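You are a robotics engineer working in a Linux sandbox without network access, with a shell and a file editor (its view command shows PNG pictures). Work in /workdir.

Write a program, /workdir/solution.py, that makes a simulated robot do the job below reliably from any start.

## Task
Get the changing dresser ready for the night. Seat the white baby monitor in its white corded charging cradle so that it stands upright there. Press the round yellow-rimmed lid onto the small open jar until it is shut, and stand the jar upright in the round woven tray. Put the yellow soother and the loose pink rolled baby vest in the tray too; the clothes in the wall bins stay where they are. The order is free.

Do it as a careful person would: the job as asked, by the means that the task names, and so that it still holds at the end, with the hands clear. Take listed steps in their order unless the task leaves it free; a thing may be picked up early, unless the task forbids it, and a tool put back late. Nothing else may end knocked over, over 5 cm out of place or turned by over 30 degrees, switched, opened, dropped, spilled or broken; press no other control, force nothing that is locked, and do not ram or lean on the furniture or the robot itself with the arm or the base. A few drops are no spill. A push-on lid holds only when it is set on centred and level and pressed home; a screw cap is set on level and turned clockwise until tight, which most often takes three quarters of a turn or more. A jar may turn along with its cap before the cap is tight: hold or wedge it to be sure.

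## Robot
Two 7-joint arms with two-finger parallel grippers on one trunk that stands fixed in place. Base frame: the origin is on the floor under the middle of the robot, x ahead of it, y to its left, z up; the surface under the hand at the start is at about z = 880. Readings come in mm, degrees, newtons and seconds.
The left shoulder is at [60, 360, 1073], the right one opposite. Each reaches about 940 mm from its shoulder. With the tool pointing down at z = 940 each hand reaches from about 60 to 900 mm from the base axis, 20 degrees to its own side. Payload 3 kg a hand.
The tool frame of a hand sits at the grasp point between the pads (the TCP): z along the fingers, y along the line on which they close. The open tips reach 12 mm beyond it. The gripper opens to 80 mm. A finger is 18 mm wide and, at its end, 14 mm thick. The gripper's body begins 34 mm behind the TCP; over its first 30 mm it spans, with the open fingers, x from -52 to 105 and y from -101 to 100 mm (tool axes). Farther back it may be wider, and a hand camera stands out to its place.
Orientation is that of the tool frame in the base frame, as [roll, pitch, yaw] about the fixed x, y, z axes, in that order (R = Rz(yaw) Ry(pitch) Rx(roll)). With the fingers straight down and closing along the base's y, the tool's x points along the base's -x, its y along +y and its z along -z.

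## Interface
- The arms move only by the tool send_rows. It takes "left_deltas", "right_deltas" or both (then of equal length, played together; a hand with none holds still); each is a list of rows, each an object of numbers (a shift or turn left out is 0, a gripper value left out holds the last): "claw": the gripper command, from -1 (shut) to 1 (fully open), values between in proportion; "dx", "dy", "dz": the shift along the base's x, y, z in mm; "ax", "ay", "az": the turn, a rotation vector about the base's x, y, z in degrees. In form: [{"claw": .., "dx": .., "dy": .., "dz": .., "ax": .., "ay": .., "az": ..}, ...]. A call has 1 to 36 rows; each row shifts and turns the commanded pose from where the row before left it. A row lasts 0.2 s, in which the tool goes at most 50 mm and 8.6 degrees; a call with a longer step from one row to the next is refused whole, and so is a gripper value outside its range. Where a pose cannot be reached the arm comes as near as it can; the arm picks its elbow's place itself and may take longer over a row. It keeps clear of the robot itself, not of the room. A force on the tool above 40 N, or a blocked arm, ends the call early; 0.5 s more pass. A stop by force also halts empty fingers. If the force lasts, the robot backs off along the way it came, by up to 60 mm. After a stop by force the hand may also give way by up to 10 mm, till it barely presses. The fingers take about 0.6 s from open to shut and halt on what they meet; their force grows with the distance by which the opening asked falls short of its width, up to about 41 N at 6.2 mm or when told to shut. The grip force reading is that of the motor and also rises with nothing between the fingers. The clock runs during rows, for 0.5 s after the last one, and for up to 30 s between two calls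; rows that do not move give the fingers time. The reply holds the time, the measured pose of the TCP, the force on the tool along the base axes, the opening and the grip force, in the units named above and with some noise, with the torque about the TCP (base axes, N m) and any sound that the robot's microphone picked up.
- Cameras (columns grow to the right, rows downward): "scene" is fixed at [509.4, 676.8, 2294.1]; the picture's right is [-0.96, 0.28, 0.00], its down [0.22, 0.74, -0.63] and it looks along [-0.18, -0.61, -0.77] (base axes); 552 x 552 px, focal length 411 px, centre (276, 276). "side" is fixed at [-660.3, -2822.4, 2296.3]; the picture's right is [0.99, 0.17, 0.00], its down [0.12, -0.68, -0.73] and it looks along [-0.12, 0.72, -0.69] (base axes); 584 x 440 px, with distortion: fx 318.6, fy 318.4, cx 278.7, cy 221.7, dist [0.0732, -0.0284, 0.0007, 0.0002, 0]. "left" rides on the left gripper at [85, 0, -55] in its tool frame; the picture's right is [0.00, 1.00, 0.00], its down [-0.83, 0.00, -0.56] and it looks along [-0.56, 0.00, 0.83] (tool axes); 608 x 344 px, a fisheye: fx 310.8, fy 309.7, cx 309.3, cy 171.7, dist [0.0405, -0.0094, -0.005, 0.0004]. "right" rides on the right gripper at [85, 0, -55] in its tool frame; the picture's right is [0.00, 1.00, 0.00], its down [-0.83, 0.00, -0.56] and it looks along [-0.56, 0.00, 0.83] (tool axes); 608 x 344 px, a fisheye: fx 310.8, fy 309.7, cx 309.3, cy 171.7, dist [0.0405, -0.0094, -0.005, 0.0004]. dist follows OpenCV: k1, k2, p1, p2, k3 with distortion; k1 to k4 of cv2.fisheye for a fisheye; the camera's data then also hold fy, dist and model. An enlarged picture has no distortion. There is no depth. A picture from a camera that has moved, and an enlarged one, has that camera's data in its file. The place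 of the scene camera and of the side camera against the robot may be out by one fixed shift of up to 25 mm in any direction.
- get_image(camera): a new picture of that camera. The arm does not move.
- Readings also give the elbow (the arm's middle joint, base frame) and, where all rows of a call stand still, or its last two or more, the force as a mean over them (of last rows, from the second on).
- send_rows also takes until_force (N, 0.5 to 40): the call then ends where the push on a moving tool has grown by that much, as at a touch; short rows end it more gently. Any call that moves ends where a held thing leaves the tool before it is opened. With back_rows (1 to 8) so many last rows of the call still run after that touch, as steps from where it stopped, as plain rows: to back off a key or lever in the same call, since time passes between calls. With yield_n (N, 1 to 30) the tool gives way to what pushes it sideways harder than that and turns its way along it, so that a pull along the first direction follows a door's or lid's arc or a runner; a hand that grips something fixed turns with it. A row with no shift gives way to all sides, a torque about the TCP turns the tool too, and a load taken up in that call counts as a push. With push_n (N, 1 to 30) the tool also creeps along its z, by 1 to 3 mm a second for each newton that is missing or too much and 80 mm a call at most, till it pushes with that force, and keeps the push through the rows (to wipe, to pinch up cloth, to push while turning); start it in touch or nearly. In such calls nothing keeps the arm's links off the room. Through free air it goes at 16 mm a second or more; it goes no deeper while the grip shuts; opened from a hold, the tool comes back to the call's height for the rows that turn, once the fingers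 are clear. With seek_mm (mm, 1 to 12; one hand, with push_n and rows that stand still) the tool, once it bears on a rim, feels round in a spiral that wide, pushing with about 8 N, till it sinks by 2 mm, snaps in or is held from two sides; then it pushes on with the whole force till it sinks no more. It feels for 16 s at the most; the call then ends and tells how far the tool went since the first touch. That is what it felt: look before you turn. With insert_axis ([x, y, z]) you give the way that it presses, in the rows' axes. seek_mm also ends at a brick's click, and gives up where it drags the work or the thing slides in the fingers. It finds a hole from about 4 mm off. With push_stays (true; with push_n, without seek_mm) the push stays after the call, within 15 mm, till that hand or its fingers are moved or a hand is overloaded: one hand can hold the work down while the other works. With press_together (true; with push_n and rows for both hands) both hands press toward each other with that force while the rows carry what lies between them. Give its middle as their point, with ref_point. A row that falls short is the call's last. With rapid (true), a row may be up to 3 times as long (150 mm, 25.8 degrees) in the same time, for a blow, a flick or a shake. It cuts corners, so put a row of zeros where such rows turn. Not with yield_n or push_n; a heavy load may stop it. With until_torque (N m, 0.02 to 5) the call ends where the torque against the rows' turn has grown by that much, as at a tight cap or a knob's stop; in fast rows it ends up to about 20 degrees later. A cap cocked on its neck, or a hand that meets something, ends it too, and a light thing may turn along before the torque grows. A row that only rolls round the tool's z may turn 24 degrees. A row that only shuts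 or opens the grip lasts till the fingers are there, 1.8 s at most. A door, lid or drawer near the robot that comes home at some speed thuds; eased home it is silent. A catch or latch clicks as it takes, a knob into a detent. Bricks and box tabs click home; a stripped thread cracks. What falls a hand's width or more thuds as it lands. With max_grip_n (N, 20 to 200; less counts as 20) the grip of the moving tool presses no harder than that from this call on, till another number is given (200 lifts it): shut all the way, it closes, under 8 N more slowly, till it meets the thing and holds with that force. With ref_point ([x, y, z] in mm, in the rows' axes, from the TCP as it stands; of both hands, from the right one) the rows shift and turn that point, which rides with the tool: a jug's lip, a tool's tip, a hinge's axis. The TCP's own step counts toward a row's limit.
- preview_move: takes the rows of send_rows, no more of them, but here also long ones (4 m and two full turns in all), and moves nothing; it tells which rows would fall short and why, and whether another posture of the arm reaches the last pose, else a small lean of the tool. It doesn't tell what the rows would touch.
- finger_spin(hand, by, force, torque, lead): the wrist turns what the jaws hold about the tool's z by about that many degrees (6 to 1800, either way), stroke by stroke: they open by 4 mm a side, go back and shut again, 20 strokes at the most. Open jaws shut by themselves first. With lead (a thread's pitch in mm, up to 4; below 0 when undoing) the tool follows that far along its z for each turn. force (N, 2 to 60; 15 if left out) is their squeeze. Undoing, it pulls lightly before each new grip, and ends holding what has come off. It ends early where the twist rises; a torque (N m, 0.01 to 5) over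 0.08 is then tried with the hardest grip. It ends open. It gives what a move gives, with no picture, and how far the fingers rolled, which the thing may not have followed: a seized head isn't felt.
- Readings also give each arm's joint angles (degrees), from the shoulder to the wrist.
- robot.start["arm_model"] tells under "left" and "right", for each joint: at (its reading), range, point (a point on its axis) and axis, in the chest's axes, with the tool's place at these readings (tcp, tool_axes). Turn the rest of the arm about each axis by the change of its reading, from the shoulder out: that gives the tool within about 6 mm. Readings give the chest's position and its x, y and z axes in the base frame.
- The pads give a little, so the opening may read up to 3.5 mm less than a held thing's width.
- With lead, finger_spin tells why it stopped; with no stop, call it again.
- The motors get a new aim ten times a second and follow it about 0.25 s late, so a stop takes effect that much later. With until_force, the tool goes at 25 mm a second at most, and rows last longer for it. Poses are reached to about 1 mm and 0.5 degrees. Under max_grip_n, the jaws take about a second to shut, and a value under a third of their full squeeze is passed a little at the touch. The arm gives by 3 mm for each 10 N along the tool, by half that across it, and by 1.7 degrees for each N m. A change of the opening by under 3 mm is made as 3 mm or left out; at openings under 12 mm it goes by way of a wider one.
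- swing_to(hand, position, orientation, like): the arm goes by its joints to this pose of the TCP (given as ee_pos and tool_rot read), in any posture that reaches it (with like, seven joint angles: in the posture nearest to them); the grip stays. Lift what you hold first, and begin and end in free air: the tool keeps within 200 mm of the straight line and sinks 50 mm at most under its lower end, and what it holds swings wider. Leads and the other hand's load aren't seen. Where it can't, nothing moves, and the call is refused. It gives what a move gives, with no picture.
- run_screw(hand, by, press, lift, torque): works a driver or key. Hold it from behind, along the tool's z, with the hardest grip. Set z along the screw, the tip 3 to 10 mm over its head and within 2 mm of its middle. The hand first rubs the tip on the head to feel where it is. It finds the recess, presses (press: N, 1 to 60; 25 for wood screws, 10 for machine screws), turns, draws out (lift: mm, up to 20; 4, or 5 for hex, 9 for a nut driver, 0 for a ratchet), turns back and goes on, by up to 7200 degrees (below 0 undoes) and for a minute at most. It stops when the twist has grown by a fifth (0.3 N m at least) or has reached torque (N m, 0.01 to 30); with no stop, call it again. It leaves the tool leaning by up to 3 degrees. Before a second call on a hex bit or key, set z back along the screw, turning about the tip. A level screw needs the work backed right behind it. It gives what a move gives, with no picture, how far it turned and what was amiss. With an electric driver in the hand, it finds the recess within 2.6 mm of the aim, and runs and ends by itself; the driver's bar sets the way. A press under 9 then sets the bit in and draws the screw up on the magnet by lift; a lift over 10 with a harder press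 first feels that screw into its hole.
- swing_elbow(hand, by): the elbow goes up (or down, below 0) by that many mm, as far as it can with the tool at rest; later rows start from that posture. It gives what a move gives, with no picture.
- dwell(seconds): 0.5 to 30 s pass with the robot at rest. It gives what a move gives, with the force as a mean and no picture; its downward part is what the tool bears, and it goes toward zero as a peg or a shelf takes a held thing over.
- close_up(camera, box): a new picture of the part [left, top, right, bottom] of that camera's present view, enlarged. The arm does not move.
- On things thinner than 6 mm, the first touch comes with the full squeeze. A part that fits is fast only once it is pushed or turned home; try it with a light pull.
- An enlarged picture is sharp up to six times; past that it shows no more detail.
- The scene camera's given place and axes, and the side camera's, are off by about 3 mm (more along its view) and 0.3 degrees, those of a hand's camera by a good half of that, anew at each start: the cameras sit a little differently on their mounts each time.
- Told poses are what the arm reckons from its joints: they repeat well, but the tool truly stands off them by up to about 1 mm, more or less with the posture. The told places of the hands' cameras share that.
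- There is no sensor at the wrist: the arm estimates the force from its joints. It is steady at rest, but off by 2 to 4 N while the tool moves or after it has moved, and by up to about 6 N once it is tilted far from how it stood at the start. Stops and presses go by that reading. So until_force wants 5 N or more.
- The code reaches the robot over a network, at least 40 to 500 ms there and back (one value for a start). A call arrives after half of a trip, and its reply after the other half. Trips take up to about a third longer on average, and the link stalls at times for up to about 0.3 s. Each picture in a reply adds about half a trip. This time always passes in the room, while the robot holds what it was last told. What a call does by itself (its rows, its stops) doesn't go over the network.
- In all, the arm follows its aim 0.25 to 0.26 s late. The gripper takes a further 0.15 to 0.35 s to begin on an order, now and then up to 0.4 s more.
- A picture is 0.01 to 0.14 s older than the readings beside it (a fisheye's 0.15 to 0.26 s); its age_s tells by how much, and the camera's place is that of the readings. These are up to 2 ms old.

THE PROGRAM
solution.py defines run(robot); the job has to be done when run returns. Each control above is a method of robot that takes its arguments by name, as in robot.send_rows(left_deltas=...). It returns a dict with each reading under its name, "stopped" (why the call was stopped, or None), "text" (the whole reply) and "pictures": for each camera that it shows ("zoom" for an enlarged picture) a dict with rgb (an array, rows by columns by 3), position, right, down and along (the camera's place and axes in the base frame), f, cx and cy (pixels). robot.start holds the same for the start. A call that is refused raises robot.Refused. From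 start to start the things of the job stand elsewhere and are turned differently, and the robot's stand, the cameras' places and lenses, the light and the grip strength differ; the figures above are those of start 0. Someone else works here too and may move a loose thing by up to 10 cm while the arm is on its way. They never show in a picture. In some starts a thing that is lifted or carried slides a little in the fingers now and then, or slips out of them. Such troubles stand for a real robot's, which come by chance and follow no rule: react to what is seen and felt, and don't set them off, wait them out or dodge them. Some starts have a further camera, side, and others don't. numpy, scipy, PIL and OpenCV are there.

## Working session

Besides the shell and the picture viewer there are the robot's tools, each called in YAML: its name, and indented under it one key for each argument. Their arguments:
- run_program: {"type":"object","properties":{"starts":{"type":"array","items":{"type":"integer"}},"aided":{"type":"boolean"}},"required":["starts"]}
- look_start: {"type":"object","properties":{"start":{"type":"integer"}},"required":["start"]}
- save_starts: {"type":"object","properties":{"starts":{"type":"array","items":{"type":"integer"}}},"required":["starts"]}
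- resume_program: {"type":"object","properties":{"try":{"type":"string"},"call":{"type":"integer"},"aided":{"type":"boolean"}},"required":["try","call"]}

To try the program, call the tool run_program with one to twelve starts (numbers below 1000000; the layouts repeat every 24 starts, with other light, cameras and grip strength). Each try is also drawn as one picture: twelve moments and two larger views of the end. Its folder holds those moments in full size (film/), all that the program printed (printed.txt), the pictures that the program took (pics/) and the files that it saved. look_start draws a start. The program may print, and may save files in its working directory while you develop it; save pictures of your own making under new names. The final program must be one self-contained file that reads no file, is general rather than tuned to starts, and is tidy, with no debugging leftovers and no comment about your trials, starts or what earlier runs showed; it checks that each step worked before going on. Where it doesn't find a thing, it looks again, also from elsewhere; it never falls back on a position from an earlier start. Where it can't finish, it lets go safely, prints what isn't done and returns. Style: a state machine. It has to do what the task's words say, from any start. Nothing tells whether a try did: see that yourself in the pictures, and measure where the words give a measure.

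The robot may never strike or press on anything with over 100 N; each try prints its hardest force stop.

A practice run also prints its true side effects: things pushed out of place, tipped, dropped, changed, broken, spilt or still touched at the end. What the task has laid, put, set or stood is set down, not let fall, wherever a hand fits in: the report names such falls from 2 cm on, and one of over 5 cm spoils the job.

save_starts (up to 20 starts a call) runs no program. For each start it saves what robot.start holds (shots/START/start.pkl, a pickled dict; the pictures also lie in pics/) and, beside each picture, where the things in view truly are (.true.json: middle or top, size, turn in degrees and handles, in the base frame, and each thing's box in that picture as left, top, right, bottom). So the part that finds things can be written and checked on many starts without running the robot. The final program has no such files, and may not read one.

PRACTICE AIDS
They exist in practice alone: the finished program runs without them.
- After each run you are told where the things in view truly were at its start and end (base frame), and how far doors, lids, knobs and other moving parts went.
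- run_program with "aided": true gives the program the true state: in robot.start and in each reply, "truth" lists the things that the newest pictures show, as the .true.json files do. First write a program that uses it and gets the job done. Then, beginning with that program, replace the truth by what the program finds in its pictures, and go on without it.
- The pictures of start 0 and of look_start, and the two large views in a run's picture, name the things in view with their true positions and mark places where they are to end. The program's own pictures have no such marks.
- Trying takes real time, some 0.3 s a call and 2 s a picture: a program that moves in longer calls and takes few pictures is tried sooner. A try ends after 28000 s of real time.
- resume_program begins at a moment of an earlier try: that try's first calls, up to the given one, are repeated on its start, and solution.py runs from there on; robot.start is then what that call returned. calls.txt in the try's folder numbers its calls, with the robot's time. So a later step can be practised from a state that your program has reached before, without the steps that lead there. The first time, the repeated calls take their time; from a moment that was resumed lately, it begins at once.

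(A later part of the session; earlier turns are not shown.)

run_program:
  starts: [73,74,75,76,77,78,79,80,82,84,92,95]
  aided: true

```text
start 73: the program ran to its end; ended at 211 s after 131 calls; force stops 0; side effects: none; picture: runs/013_start73/film.png
truly, at the start (base frame, mm): baby monitor middle [627.0, -64.0, 951.0], turned 97.0 degrees; monitor cradle seat top [687.0, 221.0, 908.0], turned -90.0 degrees; shaver charger middle [-1676.0, -2300.0, 875.0], turned 90.0 degrees; clay mask jar middle [539.0, 85.0, 905.0], turned -87.0 degrees; seagrass tray middle [661.0, -339.0, 904.0], turned -43.0 degrees; soother middle [454.0, 22.0, 895.0], turned 143.0 degrees; rolled baby vest middle [342.0, -106.0, 902.0], turned 67.0 degrees; week rack monday bin middle [731.0, 126.0, 1194.0], turned to -0.0 degrees (shut 0.0, open 48.0); week rack thursday bin middle [728.0, -270.0, 1194.0], turned to -0.0 degrees (shut 0.0, open 48.0); week rack tuesday bin middle [730.0, -6.0, 1194.0], turned to -0.0 degrees (shut 0.0, open 48.0); rolled baby vest middle [746.0, -242.0, 1178.0], turned -90.0 degrees; week rack friday bin middle [727.0, -402.0, 1194.0], turned to -0.0 degrees (shut 0.0, open 48.0); week rack wednesday bin middle [729.0, -138.0, 1194.0], turned to -0.0 degrees (shut 0.0, open 48.0); rolled baby vest middle [745.0, -374.0, 1178.0], turned -90.0 degrees; rolled baby leggings middle [745.0, -429.0, 1178.0], turned -90.0 degrees; stacking rings middle [714.0, -390.0, 1447.0], turned -90.0 degrees
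truly, at the end (base frame, mm): baby monitor middle [686.0, 220.0, 979.0], turned -92.0 degrees; monitor cradle seat top [687.0, 221.0, 908.0], turned -90.0 degrees; shaver charger middle [-1676.0, -2300.0, 875.0], turned 90.0 degrees; clay mask jar middle [539.0, 85.0, 905.0], turned -87.0 degrees; seagrass tray middle [661.0, -339.0, 904.0], turned -43.0 degrees; soother middle [454.0, 22.0, 895.0], turned 143.0 degrees; rolled baby vest middle [342.0, -106.0, 902.0], turned 67.0 degrees; rolled used nappy middle [360.0, -597.0, 905.0], turned 30.0 degrees; rolled used nappy middle [450.0, -597.0, 905.0], turned 0.0 degrees
truly, parts that move: week rack monday bin turns from 0 (shut) to 48 (open) degrees: -0 at the start, -0 to -0 on the way, -0 at the end; week rack thursday bin turns from 0 (shut) to 48 (open) degrees: -0 at the start, -0 to -0 on the way, -0 at the end; week rack tuesday bin turns from 0 (shut) to 48 (open) degrees: -0 at the start, -0 to -0 on the way, -0 at the end; week rack friday bin turns from 0 (shut) to 48 (open) degrees: -0 at the start, -0 to -0 on the way, -0 at the end; week rack wednesday bin turns from 0 (shut) to 48 (open) degrees: -0 at the start, -0 to -0 on the way, -0 at the end; changing dresser nappy drawer slides from 0 (shut) to 340 (open) mm: 0 at the start, 0 to 0 on the way, 0 at the end
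SABOTAGE monitor [626 -63 977 8 45] [497 -108 897 -152 -45]
dropped monitor
tries {'dropped': 2, 'monitor': 2} pics 50 cpu 12

start 74: the program ran to its end; ended at 388 s after 275 calls; force stops 0; side effects: none; picture: runs/013_start74/film.png
truly, at the start (base frame, mm): baby monitor middle [454.0, 183.0, 951.0], turned -137.0 degrees; monitor cradle seat top [703.0, 94.0, 908.0], turned -96.0 degrees; shaver charger middle [-1889.0, -2192.0, 875.0], turned 84.0 degrees; clay mask jar middle [567.0, 52.0, 905.0], turned 76.0 degrees; seagrass tray middle [641.0, -276.0, 904.0], turned 69.0 degrees; soother middle [360.0, -124.0, 895.0], turned -177.0 degrees; rolled baby vest middle [329.0, -323.0, 902.0], turned -175.0 degrees; lid middle [356.0, 70.0, 885.0], turned -6.0 degrees; week rack monday bin middle [738.0, -4.0, 1194.0], turned to -0.0 degrees (shut 0.0, open 48.0); week rack wednesday bin middle [711.0, -267.0, 1194.0], turned to -0.0 degrees (shut 0.0, open 48.0); rolled baby leggings middle [726.0, -296.0, 1178.0], turned -96.0 degrees; monitor cradle middle [703.0, 94.0, 910.0], turned -96.0 degrees; rolled baby vest middle [732.0, -241.0, 1178.0], turned -96.0 degrees; rolled baby leggings middle [753.0, -33.0, 1178.0], turned -96.0 degrees; week rack tuesday bin middle [724.0, -135.0, 1194.0], turned to -0.0 degrees (shut 0.0, open 48.0); rolled baby leggings middle [740.0, -165.0, 1178.0], turned -96.0 degrees
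truly, at the end (base frame, mm): baby monitor middle [488.0, -40.0, 913.0], turned -56.0 degrees; monitor cradle seat top [703.0, 94.0, 908.0], turned -96.0 degrees; shaver charger middle [-1889.0, -2192.0, 875.0], turned 84.0 degrees; clay mask jar middle [609.0, -206.0, 911.0], turned 138.0 degrees; seagrass tray middle [641.0, -276.0, 904.0], turned 69.0 degrees; soother middle [558.0, -278.0, 901.0], turned 166.0 degrees; rolled baby vest middle [665.0, -251.0, 908.0], turned -53.0 degrees; rolled used nappy middle [300.0, -689.0, 905.0], turned 24.0 degrees; rolled used nappy middle [390.0, -698.0, 905.0], turned -6.0 degrees; week rack friday bin middle [684.0, -529.0, 1194.0], turned to -0.0 degrees (shut 0.0, open 48.0)
truly, parts that move: week rack monday bin turns from 0 (shut) to 48 (open) degrees: -0 at the start, -0 to -0 on the way, -0 at the end; week rack wednesday bin turns from 0 (shut) to 48 (open) degrees: -0 at the start, -0 to -0 on the way, -0 at the end; week rack tuesday bin turns from 0 (shut) to 48 (open) degrees: -0 at the start, -0 to -0 on the way, -0 at the end; week rack friday bin turns from 0 (shut) to 48 (open) degrees: -0 at the start, -0 to -0 on the way, -0 at the end; changing dresser nappy drawer slides from 0 (shut) to 340 (open) mm: 0 at the start, 0 to 0 on the way, 0 at the end
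SABOTAGE monitor [443 172 965 -136 -55] [486 -56 928 -96 35]
CARRY: the monitor can't be brought to its place
dropped by let_go monitor
APPROACH: the monitor has moved
APPROACH: the fingers met something on the way to the monitor
APPROACH: the fingers met something on the way to the monitor
APPROACH: the monitor has moved
APPROACH: the fingers met something on the way to the monitor
APPROACH: the fingers met something on the way to the monitor
CARRY: the monitor can't be brought to its place
APPROACH: the soother has moved
Not done: the monitor isn't seated in its cradle
tries {'dropped': 2, 'setbacks': 9, 'monitor': 7, 'soother': 2, 'surveys': 3} pics 93 cpu 38

start 75: the program ran to its end; ended at 132 s after 105 calls; force stops 0; side effects: none; picture: runs/013_start75/film.png
truly, at the start (base frame, mm): baby monitor middle [483.0, 251.0, 951.0], turned -148.0 degrees; monitor cradle seat top [679.0, 181.0, 908.0], turned -93.0 degrees; shaver charger middle [-1776.0, -2251.0, 875.0], turned 87.0 degrees; clay mask jar middle [342.0, 230.0, 905.0], turned 73.0 degrees; seagrass tray middle [613.0, -188.0, 904.0], turned -166.0 degrees; soother middle [275.0, -191.0, 895.0], turned -148.0 degrees; rolled baby vest middle [301.0, -66.0, 902.0], turned -146.0 degrees; week rack wednesday bin middle [707.0, -179.0, 1194.0], turned to -0.0 degrees (shut 0.0, open 48.0); rolled baby vest middle [727.0, -152.0, 1178.0], turned -93.0 degrees; rolled baby leggings middle [724.0, -207.0, 1178.0], turned -93.0 degrees; week rack monday bin middle [719.0, 85.0, 1194.0], turned to -0.0 degrees (shut 0.0, open 48.0); week rack tuesday bin middle [713.0, -47.0, 1194.0], turned to -0.0 degrees (shut 0.0, open 48.0); rolled baby leggings middle [730.0, -75.0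, 1178.0], turned -93.0 degrees; week rack thursday bin middle [701.0, -311.0, 1194.0], turned to -0.0 degrees (shut 0.0, open 48.0); rolled baby leggings middle [736.0, 57.0, 1178.0], turned -93.0 degrees; rolled baby vest middle [733.0, -20.0, 1178.0], turned -93.0 degrees
truly, at the end (base frame, mm): baby monitor middle [678.0, 182.0, 979.0], turned -93.0 degrees; monitor cradle seat top [679.0, 181.0, 908.0], turned -93.0 degrees; shaver charger middle [-1776.0, -2251.0, 875.0], turned 87.0 degrees; clay mask jar middle [342.0, 230.0, 905.0], turned 73.0 degrees; seagrass tray middle [613.0, -188.0, 904.0], turned -166.0 degrees; soother middle [275.0, -191.0, 895.0], turned -148.0 degrees; rolled baby vest middle [301.0, -66.0, 902.0], turned -146.0 degrees; rolled used nappy middle [322.0, -624.0, 905.0], turned 27.0 degrees; rolled used nappy middle [412.0, -628.0, 905.0], turned -3.0 degrees; week rack friday bin middle [696.0, -442.0, 1194.0], turned to -0.0 degrees (shut 0.0, open 48.0)
truly, parts that move: week rack wednesday bin turns from 0 (shut) to 48 (open) degrees: -0 at the start, -0 to -0 on the way, -0 at the end; week rack monday bin turns from 0 (shut) to 48 (open) degrees: -0 at the start, -0 to -0 on the way, -0 at the end; week rack tuesday bin turns from 0 (shut) to 48 (open) degrees: -0 at the start, -0 to -0 on the way, -0 at the end; week rack thursday bin turns from 0 (shut) to 48 (open) degrees: -0 at the start, -0 to -0 on the way, -0 at the end; week rack friday bin turns from 0 (shut) to 48 (open) degrees: -0 at the start, -0 to -0 on the way, -0 at the end; changing dresser nappy drawer slides from 0 (shut) to 340 (open) mm: 0 at the start, 0 to 0 on the way, 0 at the end
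SABOTAGE monitor [489 254 976 -147 40] [439 22 921 -147 -50]
dropped monitor
tries {'dropped': 2, 'monitor': 2} pics 39 cpu 8

start 76: the program ran to its end; ended at 264 s after 163 calls; force stops 0; side effects: none; picture: runs/013_start76/film.png
truly, at the start (base frame, mm): baby monitor middle [459.0, -15.0, 951.0], turned -48.0 degrees; monitor cradle seat top [682.0, 143.0, 908.0], turned -95.0 degrees; shaver charger middle [-1873.0, -2184.0, 875.0], turned 85.0 degrees; clay mask jar middle [362.0, 209.0, 905.0], turned 102.0 degrees; seagrass tray middle [517.0, -381.0, 904.0], turned 174.0 degrees; soother middle [346.0, 21.0, 895.0], turned 79.0 degrees; rolled baby vest middle [378.0, -168.0, 902.0], turned -83.0 degrees; week rack thursday bin middle [684.0, -349.0, 1194.0], turned to -0.0 degrees (shut 0.0, open 48.0); week rack monday bin middle [718.0, 45.0, 1194.0], turned to -0.0 degrees (shut 0.0, open 48.0); week rack wednesday bin middle [696.0, -218.0, 1194.0], turned to -0.0 degrees (shut 0.0, open 48.0); lid middle [335.0, 113.0, 885.0], turned -5.0 degrees; week rack friday bin middle [673.0, -481.0, 1194.0], turned to -0.0 degrees (shut 0.0, open 48.0); rolled baby leggings middle [734.0, 16.0, 1178.0], turned -95.0 degrees; monitor cradle middle [682.0, 143.0, 910.0], turned -95.0 degrees; week rack tuesday bin middle [707.0, -86.0, 1194.0], turned to -0.0 degrees (shut 0.0, open 48.0); rolled baby leggings middle [723.0, -115.0, 1178.0], turned -95.0 degrees
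truly, at the end (base frame, mm): baby monitor middle [680.0, 144.0, 979.0], turned -95.0 degrees; monitor cradle seat top [682.0, 143.0, 908.0], turned -95.0 degrees; shaver charger middle [-1873.0, -2184.0, 875.0], turned 85.0 degrees; clay mask jar middle [364.0, 209.0, 905.0], turned 103.0 degrees; seagrass tray middle [517.0, -381.0, 904.0], turned 174.0 degrees; soother middle [346.0, 21.0, 895.0], turned 79.0 degrees; rolled baby vest middle [378.0, -168.0, 902.0], turned -83.0 degrees; rolled used nappy middle [292.0, -646.0, 905.0], turned 25.0 degrees; rolled used nappy middle [382.0, -654.0, 905.0], turned -5.0 degrees; lid middle [364.0, 209.0, 928.0], turned 27.0 degrees; week rack friday bin middle [673.0, -481.0, 1194.0], turned to -0.0 degrees (shut 0.0, open 48.0); week rack saturday bin middle [661.0, -612.0, 1194.0], turned to -0.0 degrees (shut 0.0, open 48.0); stacking rings middle [661.0, -468.0, 1447.0], turned -95.0 degrees; blue ring middle [661.0, -468.0, 1404.0], turned -95.0 degrees
truly, parts that move: week rack thursday bin turns from 0 (shut) to 48 (open) degrees: -0 at the start, -0 to -0 on the way, -0 at the end; week rack monday bin turns from 0 (shut) to 48 (open) degrees: -0 at the start, -0 to -0 on the way, -0 at the end; week rack wednesday bin turns from 0 (shut) to 48 (open) degrees: -0 at the start, -0 to -0 on the way, -0 at the end; week rack friday bin turns from 0 (shut) to 48 (open) degrees: -0 at the start, -0 to -0 on the way, -0 at the end; week rack tuesday bin turns from 0 (shut) to 48 (open) degrees: -0 at the start, -0 to -0 on the way, -0 at the end; week rack saturday bin turns from 0 (shut) to 48 (open) degrees: -0 at the start, -0 to -0 on the way, -0 at the end; changing dresser nappy drawer slides from 0 (shut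) to 340 (open) mm: 0 at the start, 0 to 0 on the way, 0 at the end
SABOTAGE lid [334 112 893 -60 -0] [479 125 893 -60 0]
CARRY: the lid can't be brought to its place
dropped by let_go lid
tries {'dropped': 2, 'lid': 2} pics 45 cpu 10

start 77: the program ran to its end; ended at 217 s after 122 calls; force stops 0; side effects: none; picture: runs/013_start77/film.png
truly, at the start (base frame, mm): baby monitor middle [352.0, -144.0, 951.0], turned -112.0 degrees; monitor cradle seat top [757.0, 163.0, 908.0], turned -95.0 degrees; clay mask jar middle [650.0, 239.0, 905.0], turned -36.0 degrees; seagrass tray middle [663.0, -399.0, 904.0], turned 79.0 degrees; soother middle [494.0, 204.0, 895.0], turned -77.0 degrees; rolled baby vest middle [461.0, -117.0, 902.0], turned -98.0 degrees; week rack thursday bin middle [758.0, -329.0, 1194.0], turned to -0.0 degrees (shut 0.0, open 48.0); week rack wednesday bin middle [770.0, -197.0, 1194.0], turned to -0.0 degrees (shut 0.0, open 48.0); rolled baby leggings middle [786.0, -226.0, 1178.0], turned -95.0 degrees; rolled baby vest middle [790.0, -171.0, 1178.0], turned -95.0 degrees; lid middle [410.0, 134.0, 885.0], turned -5.0 degrees; week rack friday bin middle [746.0, -460.0, 1194.0], turned to -0.0 degrees (shut 0.0, open 48.0); rolled baby leggings middle [797.0, -95.0, 1178.0], turned -95.0 degrees; week rack tuesday bin middle [782.0, -66.0, 1194.0], turned to -0.0 degrees (shut 0.0, open 48.0); rolled baby leggings middle [762.0, -489.0, 1178.0], turned -95.0 degrees; rolled baby vest middle [802.0, -40.0, 1178.0], turned -95.0 degrees
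truly, at the end (base frame, mm): baby monitor middle [348.0, -189.0, 951.0], turned -97.0 degrees; monitor cradle seat top [757.0, 163.0, 908.0], turned -95.0 degrees; clay mask jar middle [650.0, 239.0, 905.0], turned -37.0 degrees; seagrass tray middle [663.0, -399.0, 904.0], turned 79.0 degrees; soother middle [494.0, 204.0, 895.0], turned -77.0 degrees; rolled baby vest middle [461.0, -117.0, 902.0], turned -98.0 degrees; rolled used nappy middle [365.0, -625.0, 905.0], turned 25.0 degrees; rolled used nappy middle [455.0, -633.0, 905.0], turned -5.0 degrees
truly, parts that move: week rack thursday bin turns from 0 (shut) to 48 (open) degrees: -0 at the start, -0 to -0 on the way, -0 at the end; week rack wednesday bin turns from 0 (shut) to 48 (open) degrees: -0 at the start, -0 to -0 on the way, -0 at the end; week rack friday bin turns from 0 (shut) to 48 (open) degrees: -0 at the start, -0 to -0 on the way, -0 at the end; week rack tuesday bin turns from 0 (shut) to 48 (open) degrees: -0 at the start, -0 to -0 on the way, -0 at the end; week rack monday bin turns from 0 (shut) to 48 (open) degrees: -0 at the start, -0 to -0 on the way, -0 at the end; changing dresser nappy drawer slides from 0 (shut) to 340 (open) mm: 0 at the start, 0 to 0 on the way, 0 at the end
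SABOTAGE lid [407 135 893 -15 -0] [489 43 893 -15 0]
CARRY: the lid can't be brought to its place
dropped by let_go lid
SURVEY: there is no clear way
tries {'dropped': 2, 'lid': 2} pics 30 cpu 9

start 78: the program ran to its end; ended at 142 s after 135 calls; force stops 0; side effects: cream jar tipped; picture: runs/013_start78/film.png
truly, at the start (base frame, mm): baby monitor middle [600.0, 31.0, 951.0], turned -99.0 degrees; monitor cradle seat top [690.0, 108.0, 908.0], turned -94.0 degrees; shaver charger middle [-1840.0, -2246.0, 875.0], turned 86.0 degrees; clay mask jar middle [381.0, 182.0, 905.0], turned -12.0 degrees; seagrass tray middle [479.0, -431.0, 904.0], turned 1.0 degrees; soother middle [552.0, -49.0, 895.0], turned -134.0 degrees; rolled baby vest middle [457.0, -155.0, 902.0], turned 102.0 degrees; week rack thursday bin middle [697.0, -384.0, 1194.0], turned to -0.0 degrees (shut 0.0, open 48.0); rolled baby vest middle [718.0, -358.0, 1178.0], turned -94.0 degrees; week rack wednesday bin middle [707.0, -252.0, 1194.0], turned to -0.0 degrees (shut 0.0, open 48.0); rolled baby leggings middle [723.0, -281.0, 1178.0], turned -94.0 degrees; rolled baby leggings middle [713.0, -412.0, 1178.0], turned -94.0 degrees; rolled baby vest middle [728.0, -226.0, 1178.0], turned -94.0 degrees; week rack friday bin middle [687.0, -515.0, 1194.0], turned to -0.0 degrees (shut 0.0, open 48.0); lid middle [343.0, 75.0, 885.0], turned -4.0 degrees; rolled baby leggings middle [703.0, -544.0, 1178.0], turned -94.0 degrees
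truly, at the end (base frame, mm): baby monitor middle [689.0, 110.0, 979.0], turned -94.0 degrees; monitor cradle seat top [690.0, 108.0, 908.0], turned -94.0 degrees; shaver charger middle [-1840.0, -2246.0, 875.0], turned 86.0 degrees; clay mask jar middle [439.0, 33.0, 913.0], turned -6.0 degrees; seagrass tray middle [479.0, -431.0, 904.0], turned 1.0 degrees; soother middle [552.0, -49.0, 895.0], turned -134.0 degrees; rolled baby vest middle [457.0, -155.0, 902.0], turned 102.0 degrees; rolled used nappy middle [308.0, -685.0, 905.0], turned 26.0 degrees; rolled used nappy middle [398.0, -692.0, 905.0], turned -4.0 degrees; week rack friday bin middle [687.0, -515.0, 1194.0], turned to -0.0 degrees (shut 0.0, open 48.0)
truly, parts that move: week rack thursday bin turns from 0 (shut) to 48 (open) degrees: -0 at the start, -0 to -0 on the way, -0 at the end; week rack wednesday bin turns from 0 (shut) to 48 (open) degrees: -0 at the start, -0 to -0 on the way, -0 at the end; week rack friday bin turns from 0 (shut) to 48 (open) degrees: -0 at the start, -0 to -0 on the way, -0 at the end; week rack monday bin turns from 0 (shut) to 48 (open) degrees: -0 at the start, -0 to -0 on the way, -0 at the end; week rack tuesday bin turns from 0 (shut) to 48 (open) degrees: -0 at the start, -0 to -0 on the way, -0 at the end; changing dresser nappy drawer slides from 0 (shut) to 340 (open) mm: 0 at the start, 0 to 0 on the way, 0 at the end
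SABOTAGE shut jar [380 183 927 105 42] [443 59 915 65 -48]
dropped shut jar
APPROACH: the shut jar has moved
RECOVER: 1.005 is not a number from -1 to 1
RECOVER: 1.005 is not a number from -1 to 1
RECOVER: 1.005 is not a number from -1 to 1
RECOVER: 1.005 is not a number from -1 to 1
RECOVER: 1.005 is not a number from -1 to 1
RECOVER: 1.005 is not a number from -1 to 1
RECOVER: 1.005 is not a number from -1 to 1
RECOVER: 1.005 is not a number from -1 to 1
RECOVER: 1.005 is not a number from -1 to 1
RECOVER: 1.005 is not a number from -1 to 1
RECOVER: 1.005 is not a number from -1 to 1
RECOVER: 1.005 is not a number from -1 to 1
RECOVER: 1.005 is not a number from -1 to 1
RECOVER: 1.005 is not a number from -1 to 1
RECOVER: 1.005 is not a number from -1 to 1
RECOVER: 1.005 is not a number from -1 to 1
RECOVER: 1.005 is not a number from -1 to 1
RECOVER: 1.005 is not a number from -1 to 1
RECOVER: 1.005 is not a number from -1 to 1
RECOVER: 1.005 is not a number from -1 to 1
RECOVER: 1.005 is not a number from -1 to 1
RECOVER: 1.005 is not a number from -1 to 1
RECOVER: 1.005 is not a number from -1 to 1
RECOVER: 1.005 is not a number from -1 to 1
RECOVER: 1.005 is not a number from -1 to 1
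RECOVER: 1.005 is not a number from -1 to 1
RECOVER: 1.005 is not a number from -1 to 1
RECOVER: 1.005 is not a number from -1 to 1
RECOVER: 1.005 is not a number from -1 to 1
RECOVER: 1.005 is not a number from -1 to 1
RECOVER: 1.005 is not a number from -1 to 1
RECOVER: 1.005 is not a number from -1 to 1
RECOVER: 1.005 is not a number from -1 to 1
RECOVER: 1.005 is not a number from -1 to 1
Not done: the vest isn't in the tray
Not done: the soother isn't in the tray
Not done: the shut jar isn't standing in the tray
tries {'put backs': 34, 'dropped': 2, 'setbacks': 35} pics 34 cpu 10

start 79: the program ran to its end; ended at 272 s after 196 calls; force stops 0; side effects: none; picture: runs/013_start79/film.png
truly, at the start (base frame, mm): baby monitor middle [511.0, -67.0, 951.0], turned 49.0 degrees; monitor cradle seat top [667.0, 124.0, 908.0], turned -92.0 degrees; shaver charger middle [-1760.0, -2336.0, 875.0], turned 88.0 degrees; clay mask jar middle [302.0, 233.0, 905.0], turned -83.0 degrees; seagrass tray middle [601.0, -373.0, 904.0], turned 114.0 degrees; soother middle [311.0, -107.0, 895.0], turned -73.0 degrees; rolled baby vest middle [264.0, -284.0, 902.0], turned -95.0 degrees; week rack monday bin middle [708.0, 29.0, 1194.0], turned to -0.0 degrees (shut 0.0, open 48.0); week rack thursday bin middle [695.0, -367.0, 1194.0], turned to -0.0 degrees (shut 0.0, open 48.0); rolled baby leggings middle [712.0, -395.0, 1178.0], turned -92.0 degrees; rolled baby vest middle [714.0, -340.0, 1178.0], turned -92.0 degrees; rolled baby leggings middle [725.0, 1.0, 1178.0], turned -92.0 degrees; rolled baby leggings middle [717.0, -263.0, 1178.0], turned -92.0 degrees; week rack friday bin middle [690.0, -499.0, 1194.0], turned to -0.0 degrees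 (shut 0.0, open 48.0); week rack wednesday bin middle [699.0, -235.0, 1194.0], turned to -0.0 degrees (shut 0.0, open 48.0); rolled baby vest middle [723.0, -76.0, 1178.0], turned -92.0 degrees
truly, at the end (base frame, mm): baby monitor middle [665.0, 123.0, 979.0], turned -92.0 degrees; monitor cradle seat top [667.0, 124.0, 908.0], turned -92.0 degrees; shaver charger middle [-1760.0, -2336.0, 875.0], turned 88.0 degrees; clay mask jar middle [544.0, -319.0, 911.0], turned -163.0 degrees; seagrass tray middle [601.0, -373.0, 904.0], turned 114.0 degrees; soother middle [570.0, -446.0, 901.0], turned -53.0 degrees; rolled baby vest middle [627.0, -345.0, 908.0], turned 144.0 degrees; rolled used nappy middle [319.0, -684.0, 905.0], turned 28.0 degrees; rolled used nappy middle [409.0, -687.0, 905.0], turned -2.0 degrees; lid middle [544.0, -319.0, 934.0], turned -82.0 degrees; week rack friday bin middle [690.0, -499.0, 1194.0], turned to -0.0 degrees (shut 0.0, open 48.0)
truly, parts that move: week rack monday bin turns from 0 (shut) to 48 (open) degrees: -0 at the start, -0 to -0 on the way, -0 at the end; week rack thursday bin turns from 0 (shut) to 48 (open) degrees: -0 at the start, -0 to -0 on the way, -0 at the end; week rack friday bin turns from 0 (shut) to 48 (open) degrees: -0 at the start, -0 to -0 on the way, -0 at the end; week rack wednesday bin turns from 0 (shut) to 48 (open) degrees: -0 at the start, -0 to -0 on the way, -0 at the end; week rack tuesday bin turns from 0 (shut) to 48 (open) degrees: -0 at the start, -0 to -0 on the way, -0 at the end; changing dresser nappy drawer slides from 0 (shut) to 340 (open) mm: 0 at the start, 0 to 0 on the way, 0 at the end; week rack saturday bin turns from 0 (shut) to 48 (open) degrees: -0 at the start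, -0 to -0 on the way, -0 at the end
SABOTAGE shut jar [306 232 927 105 42] [508 4 915 105 -48]
CARRY: the shut jar can't be brought to its place
dropped by let_go shut jar
tries {'dropped': 2} pics 69 cpu 18

start 80: the program ran to its end; ended at 271 s after 202 calls; force stops 0; side effects: none; picture: runs/013_start80/film.png
truly, at the start (base frame, mm): baby monitor middle [564.0, 180.0, 951.0], turned -36.0 degrees; monitor cradle seat top [657.0, 276.0, 908.0], turned -85.0 degrees; shaver charger middle [-1454.0, -2460.0, 875.0], turned 95.0 degrees; clay mask jar middle [310.0, 336.0, 905.0], turned 65.0 degrees; seagrass tray middle [681.0, -281.0, 904.0], turned 40.0 degrees; soother middle [363.0, -165.0, 895.0], turned 153.0 degrees; rolled baby vest middle [377.0, -290.0, 902.0], turned 148.0 degrees; week rack thursday bin middle [744.0, -208.0, 1194.0], turned to -0.0 degrees (shut 0.0, open 48.0); week rack monday bin middle [710.0, 186.0, 1194.0], turned to -0.0 degrees (shut 0.0, open 48.0); week rack wednesday bin middle [733.0, -77.0, 1194.0], turned to -0.0 degrees (shut 0.0, open 48.0); week rack friday bin middle [756.0, -340.0, 1194.0], turned to -0.0 degrees (shut 0.0, open 48.0); rolled baby leggings middle [753.0, -102.0, 1178.0], turned -85.0 degrees; rolled baby leggings middle [730.0, 161.0, 1178.0], turned -85.0 degrees; week rack tuesday bin middle [721.0, 55.0, 1194.0], turned to -0.0 degrees (shut 0.0, open 48.0); rolled baby leggings middle [777.0, -365.0, 1178.0], turned -85.0 degrees; rolled baby leggings middle [742.0, 29.0, 1178.0], turned -85.0 degrees
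truly, at the end (base frame, mm): baby monitor middle [655.0, 276.0, 979.0], turned -85.0 degrees; monitor cradle seat top [657.0, 276.0, 908.0], turned -85.0 degrees; shaver charger middle [-1454.0, -2460.0, 875.0], turned 95.0 degrees; clay mask jar middle [624.0, -226.0, 911.0], turned 105.0 degrees; seagrass tray middle [681.0, -281.0, 904.0], turned 40.0 degrees; soother middle [602.0, -280.0, 901.0], turned 155.0 degrees; rolled baby vest middle [681.0, -319.0, 908.0], turned -91.0 degrees; rolled used nappy middle [410.0, -569.0, 905.0], turned 35.0 degrees; rolled used nappy middle [500.0, -561.0, 905.0], turned 5.0 degrees
truly, parts that move: week rack thursday bin turns from 0 (shut) to 48 (open) degrees: -0 at the start, -0 to -0 on the way, -0 at the end; week rack monday bin turns from 0 (shut) to 48 (open) degrees: -0 at the start, -0 to -0 on the way, -0 at the end; week rack wednesday bin turns from 0 (shut) to 48 (open) degrees: -0 at the start, -0 to -0 on the way, -0 at the end; week rack friday bin turns from 0 (shut) to 48 (open) degrees: -0 at the start, -0 to -0 on the way, -0 at the end; week rack tuesday bin turns from 0 (shut) to 48 (open) degrees: -0 at the start, -0 to -0 on the way, -0 at the end; changing dresser nappy drawer slides from 0 (shut) to 340 (open) mm: 0 at the start, 0 to 0 on the way, 0 at the end; changing dresser cream drawer slides from 0 (shut) to 340 (open) mm: 0 at the start, 0 to 0 on the way, 0 at the end; wipes warmer lid turns from 0 (shut) to 105 (open) degrees: -0 at the start, -0 to -0 on the way, -0 at the end
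tries {} pics 71 cpu 27

start 82: the program ran to its end; ended at 219 s after 154 calls; force stops 0; side effects: none; picture: runs/013_start82/film.png
truly, at the start (base frame, mm): baby monitor middle [394.0, -161.0, 951.0], turned 178.0 degrees; monitor cradle seat top [648.0, 229.0, 908.0], turned -84.0 degrees; shaver charger middle [-1403.0, -2552.0, 875.0], turned 96.0 degrees; clay mask jar middle [479.0, 248.0, 905.0], turned 38.0 degrees; seagrass tray middle [639.0, -356.0, 904.0], turned -180.0 degrees; soother middle [500.0, 12.0, 895.0], turned 31.0 degrees; rolled baby vest middle [314.0, -218.0, 902.0], turned -89.0 degrees; week rack monday bin middle [703.0, 140.0, 1194.0], turned to -0.0 degrees (shut 0.0, open 48.0); week rack thursday bin middle [746.0, -253.0, 1194.0], turned to -0.0 degrees (shut 0.0, open 48.0); week rack friday bin middle [761.0, -384.0, 1194.0], turned to -0.0 degrees (shut 0.0, open 48.0); rolled baby leggings middle [767.0, -279.0, 1178.0], turned -84.0 degrees; rolled baby vest middle [761.0, -224.0, 1178.0], turned -84.0 degrees; rolled baby leggings middle [782.0, -410.0, 1178.0], turned -84.0 degrees; week rack tuesday bin middle [717.0, 9.0, 1194.0], turned to -0.0 degrees (shut 0.0, open 48.0); rolled baby vest middle [733.0, 39.0, 1178.0], turned -84.0 degrees; rolled baby leggings middle [753.0, -147.0, 1178.0], turned -84.0 degrees
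truly, at the end (base frame, mm): baby monitor middle [646.0, 229.0, 979.0], turned -82.0 degrees; monitor cradle seat top [648.0, 229.0, 908.0], turned -84.0 degrees; shaver charger middle [-1403.0, -2552.0, 875.0], turned 96.0 degrees; clay mask jar middle [371.0, -2.0, 905.0], turned 157.0 degrees; seagrass tray middle [639.0, -356.0, 904.0], turned -180.0 degrees; soother middle [500.0, 12.0, 895.0], turned 31.0 degrees; rolled baby vest middle [314.0, -218.0, 902.0], turned -89.0 degrees; rolled used nappy middle [420.0, -621.0, 905.0], turned 36.0 degrees; rolled used nappy middle [509.0, -611.0, 905.0], turned 6.0 degrees; t-shirt on a hanger middle [461.0, 757.0, 1578.0], turned 6.0 degrees
truly, parts that move: week rack monday bin turns from 0 (shut) to 48 (open) degrees: -0 at the start, -0 to -0 on the way, -0 at the end; week rack thursday bin turns from 0 (shut) to 48 (open) degrees: -0 at the start, -0 to -0 on the way, -0 at the end; week rack friday bin turns from 0 (shut) to 48 (open) degrees: -0 at the start, -0 to -0 on the way, -0 at the end; week rack tuesday bin turns from 0 (shut) to 48 (open) degrees: -0 at the start, -0 to -0 on the way, -0 at the end; week rack wednesday bin turns from 0 (shut) to 48 (open) degrees: -0 at the start, -0 to -0 on the way, -0 at the end; changing dresser nappy drawer slides from 0 (shut) to 340 (open) mm: 0 at the start, 0 to 0 on the way, 0 at the end
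SABOTAGE jar [478 247 918 90 45] [370 10 912 90 -45]
dropped jar
tries {'dropped': 2} pics 57 cpu 13

start 84: the program ran to its end; ended at 56 s after 72 calls; force stops 0; side effects: none; picture: runs/013_start84/film.png
truly, at the start (base frame, mm): baby monitor middle [566.0, 27.0, 951.0], turned -75.0 degrees; monitor cradle seat top [717.0, 171.0, 908.0], turned -89.0 degrees; shaver charger middle [-1593.0, -2399.0, 875.0], turned 91.0 degrees; clay mask jar middle [568.0, 173.0, 905.0], turned -109.0 degrees; seagrass tray middle [674.0, -316.0, 904.0], turned -160.0 degrees; soother middle [393.0, -69.0, 895.0], turned 100.0 degrees; rolled baby vest middle [348.0, -227.0, 902.0], turned 64.0 degrees; week rack thursday bin middle [768.0, -318.0, 1194.0], turned to -0.0 degrees (shut 0.0, open 48.0); week rack wednesday bin middle [766.0, -187.0, 1194.0], turned to -0.0 degrees (shut 0.0, open 48.0); rolled baby leggings middle [785.0, -214.0, 1178.0], turned -89.0 degrees; lid middle [374.0, 106.0, 885.0], turned 1.0 degrees; week rack friday bin middle [769.0, -450.0, 1194.0], turned to -0.0 degrees (shut 0.0, open 48.0); week rack monday bin middle [763.0, 77.0, 1194.0], turned to -0.0 degrees (shut 0.0, open 48.0); rolled baby leggings middle [781.0, 50.0, 1178.0], turned -89.0 degrees; rolled baby leggings middle [783.0, -82.0, 1178.0], turned -89.0 degrees; week rack tuesday bin middle [764.0, -55.0, 1194.0], turned to -0.0 degrees (shut 0.0, open 48.0)
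truly, at the end (base frame, mm): baby monitor middle [519.0, 6.0, 897.0], turned -176.0 degrees; monitor cradle seat top [717.0, 171.0, 908.0], turned -89.0 degrees; shaver charger middle [-1593.0, -2399.0, 875.0], turned 91.0 degrees; clay mask jar middle [568.0, 173.0, 905.0], turned -109.0 degrees; seagrass tray middle [674.0, -316.0, 904.0], turned -160.0 degrees; soother middle [393.0, -69.0, 895.0], turned 100.0 degrees; rolled baby vest middle [348.0, -227.0, 902.0], turned 64.0 degrees; rolled used nappy middle [407.0, -653.0, 905.0], turned 31.0 degrees; rolled used nappy middle [497.0, -652.0, 905.0], turned 1.0 degrees
truly, parts that move: week rack thursday bin turns from 0 (shut) to 48 (open) degrees: -0 at the start, -0 to -0 on the way, -0 at the end; week rack wednesday bin turns from 0 (shut) to 48 (open) degrees: -0 at the start, -0 to -0 on the way, -0 at the end; week rack friday bin turns from 0 (shut) to 48 (open) degrees: -0 at the start, -0 to -0 on the way, -0 at the end; week rack monday bin turns from 0 (shut) to 48 (open) degrees: -0 at the start, -0 to -0 on the way, -0 at the end; week rack tuesday bin turns from 0 (shut) to 48 (open) degrees: -0 at the start, -0 to -0 on the way, -0 at the end; changing dresser nappy drawer slides from 0 (shut) to 340 (open) mm: 0 at the start, 0 to 0 on the way, 0 at the end
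SABOTAGE monitor [566 26 977 15 45] [522 -20 897 -85 -45]
dropped monitor
APPROACH: the monitor has moved
RECOVER: 1.0025 is not a number from -1 to 1
RECOVER: 1.0025 is not a number from -1 to 1
RECOVER: 1.0025 is not a number from -1 to 1
RECOVER: 1.0025 is not a number from -1 to 1
RECOVER: 1.0025 is not a number from -1 to 1
RECOVER: 1.0025 is not a number from -1 to 1
RECOVER: 1.0025 is not a number from -1 to 1
RECOVER: 1.0025 is not a number from -1 to 1
RECOVER: 1.0025 is not a number from -1 to 1
RECOVER: 1.0025 is not a number from -1 to 1
RECOVER: 1.0025 is not a number from -1 to 1
RECOVER: 1.0025 is not a number from -1 to 1
RECOVER: 1.0025 is not a number from -1 to 1
RECOVER: 1.0025 is not a number from -1 to 1
RECOVER: 1.0025 is not a number from -1 to 1
RECOVER: 1.0025 is not a number from -1 to 1
RECOVER: 1.0025 is not a number from -1 to 1
RECOVER: 1.0025 is not a number from -1 to 1
RECOVER: 1.0025 is not a number from -1 to 1
RECOVER: 1.0025 is not a number from -1 to 1
RECOVER: 1.0025 is not a number from -1 to 1
RECOVER: 1.0025 is not a number from -1 to 1
RECOVER: 1.0025 is not a number from -1 to 1
RECOVER: 1.0025 is not a number from -1 to 1
RECOVER: 1.0025 is not a number from -1 to 1
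RECOVER: 1.0025 is not a number from -1 to 1
RECOVER: 1.0025 is not a number from -1 to 1
RECOVER: 1.0025 is not a number from -1 to 1
RECOVER: 1.0025 is not a number from -1 to 1
RECOVER: 1.0025 is not a number from -1 to 1
RECOVER: 1.0025 is not a number from -1 to 1
RECOVER: 1.0025 is not a number from -1 to 1
RECOVER: 1.0025 is not a number from -1 to 1
RECOVER: 1.0025 is not a number from -1 to 1
Not done: the lid isn't on the jar
Not done: the vest isn't in the tray
Not done: the soother isn't in the tray
Not done: the shut jar isn't standing in the tray
Not done: the monitor isn't seated in its cradle
tries {'dropped': 2, 'put backs': 34, 'setbacks': 35} pics 14 cpu 4

start 92: the program ran to its end; ended at 238 s after 180 calls; force stops 0; side effects: none; picture: runs/013_start92/film.png
truly, at the start (base frame, mm): baby monitor middle [543.0, 224.0, 951.0], turned -118.0 degrees; monitor cradle seat top [664.0, 216.0, 908.0], turned -88.0 degrees; shaver charger middle [-1589.0, -2405.0, 875.0], turned 92.0 degrees; clay mask jar middle [313.0, 310.0, 905.0], turned 66.0 degrees; seagrass tray middle [622.0, -163.0, 904.0], turned 5.0 degrees; soother middle [499.0, 46.0, 895.0], turned -162.0 degrees; rolled baby vest middle [405.0, -249.0, 902.0], turned -135.0 degrees; week rack wednesday bin middle [721.0, -140.0, 1194.0], turned to -0.0 degrees (shut 0.0, open 48.0); week rack tuesday bin middle [717.0, -8.0, 1194.0], turned to -0.0 degrees (shut 0.0, open 48.0); rolled baby leggings middle [736.0, -35.0, 1178.0], turned -88.0 degrees; rolled baby vest middle [734.0, 20.0, 1178.0], turned -88.0 degrees; week rack thursday bin middle [726.0, -272.0, 1194.0], turned to -0.0 degrees (shut 0.0, open 48.0); rolled baby leggings middle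 [731.0, 97.0, 1178.0], turned -88.0 degrees; week rack monday bin middle [712.0, 124.0, 1194.0], turned to -0.0 degrees (shut 0.0, open 48.0); tissue box middle [710.0, -193.0, 1464.0], turned -88.0 degrees; body lotion pump bottle middle [703.0, 7.0, 1468.0], turned -88.0 degrees
truly, at the end (base frame, mm): baby monitor middle [663.0, 217.0, 979.0], turned -88.0 degrees; monitor cradle seat top [664.0, 216.0, 908.0], turned -88.0 degrees; shaver charger middle [-1589.0, -2405.0, 875.0], turned 92.0 degrees; clay mask jar middle [542.0, -162.0, 911.0], turned 67.0 degrees; seagrass tray middle [622.0, -163.0, 904.0], turned 5.0 degrees; soother middle [590.0, -89.0, 901.0], turned -140.0 degrees; rolled baby vest middle [644.0, -135.0, 908.0], turned -74.0 degrees; rolled used nappy middle [373.0, -615.0, 905.0], turned 32.0 degrees; rolled used nappy middle [463.0, -612.0, 905.0], turned 2.0 degrees
truly, parts that move: week rack wednesday bin turns from 0 (shut) to 48 (open) degrees: -0 at the start, -0 to -0 on the way, -0 at the end; week rack tuesday bin turns from 0 (shut) to 48 (open) degrees: -0 at the start, -0 to -0 on the way, -0 at the end; week rack thursday bin turns from 0 (shut) to 48 (open) degrees: -0 at the start, -0 to -0 on the way, -0 at the end; week rack monday bin turns from 0 (shut) to 48 (open) degrees: -0 at the start, -0 to -0 on the way, -0 at the end; changing dresser nappy drawer slides from 0 (shut) to 340 (open) mm: 0 at the start, 0 to 0 on the way, 0 at the end; week rack friday bin turns from 0 (shut) to 48 (open) degrees: -0 at the start, -0 to -0 on the way, -0 at the end
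tries {} pics 63 cpu 23

start 95: the program ran to its end; ended at 244 s after 160 calls; force stops 0; side effects: none; picture: runs/013_start95/film.png
truly, at the start (base frame, mm): baby monitor middle [355.0, 99.0, 951.0], turned -38.0 degrees; monitor cradle seat top [657.0, 285.0, 908.0], turned -83.0 degrees; shaver charger middle [-1360.0, -2521.0, 875.0], turned 97.0 degrees; clay mask jar middle [489.0, 384.0, 905.0], turned -140.0 degrees; seagrass tray middle [681.0, -145.0, 904.0], turned -47.0 degrees; soother middle [499.0, 187.0, 895.0], turned -155.0 degrees; rolled baby vest middle [412.0, -253.0, 902.0], turned -66.0 degrees; week rack wednesday bin middle [745.0, -65.0, 1194.0], turned to -0.0 degrees (shut 0.0, open 48.0); week rack thursday bin middle [761.0, -196.0, 1194.0], turned to -0.0 degrees (shut 0.0, open 48.0); week rack tuesday bin middle [729.0, 66.0, 1194.0], turned to -0.0 degrees (shut 0.0, open 48.0); week rack monday bin middle [713.0, 197.0, 1194.0], turned to -0.0 degrees (shut 0.0, open 48.0); lid middle [324.0, 183.0, 885.0], turned 7.0 degrees; week rack friday bin middle [777.0, -327.0, 1194.0], turned to -0.0 degrees (shut 0.0, open 48.0); monitor cradle middle [657.0, 285.0, 910.0], turned -83.0 degrees; tissue box middle [739.0, -118.0, 1464.0], turned -83.0 degrees; monitor cradle plug middle [763.0, 388.0, 1000.0], turned -83.0 degrees
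truly, at the end (base frame, mm): baby monitor middle [656.0, 285.0, 979.0], turned -84.0 degrees; monitor cradle seat top [657.0, 285.0, 908.0], turned -83.0 degrees; shaver charger middle [-1360.0, -2521.0, 875.0], turned 97.0 degrees; clay mask jar middle [511.0, 290.0, 905.0], turned -140.0 degrees; seagrass tray middle [681.0, -145.0, 904.0], turned -47.0 degrees; soother middle [602.0, -142.0, 901.0], turned -118.0 degrees; rolled baby vest middle [682.0, -141.0, 908.0], turned 94.0 degrees; rolled used nappy middle [439.0, -568.0, 905.0], turned 37.0 degrees; lid middle [511.0, 290.0, 928.0], turned 6.0 degrees; rolled used nappy middle [528.0, -557.0, 905.0], turned 7.0 degrees
truly, parts that move: week rack wednesday bin turns from 0 (shut) to 48 (open) degrees: -0 at the start, -0 to -0 on the way, -0 at the end; week rack thursday bin turns from 0 (shut) to 48 (open) degrees: -0 at the start, -0 to -0 on the way, -0 at the end; week rack tuesday bin turns from 0 (shut) to 48 (open) degrees: -0 at the start, -0 to -0 on the way, -0 at the end; week rack monday bin turns from 0 (shut) to 48 (open) degrees: -0 at the start, -0 to -0 on the way, -0 at the end; week rack friday bin turns from 0 (shut) to 48 (open) degrees: -0 at the start, -0 to -0 on the way, -0 at the end; changing dresser nappy drawer slides from 0 (shut) to 340 (open) mm: 0 at the start, 0 to 0 on the way, 0 at the end; changing dresser cream drawer slides from 0 (shut) to 340 (open) mm: 0 at the start, 0 to 0 on the way, 0 at the end; week rack saturday bin turns from 0 (shut) to 48 (open) degrees: -0 at the start, -0 to -0 on the way, -0 at the end
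SABOTAGE jar [488 383 918 105 45] [529 81 912 105 -45]
APPROACH: the jar isn't where it was
dropped by let_go jar
tries {'dropped': 2} pics 57 cpu 19
```

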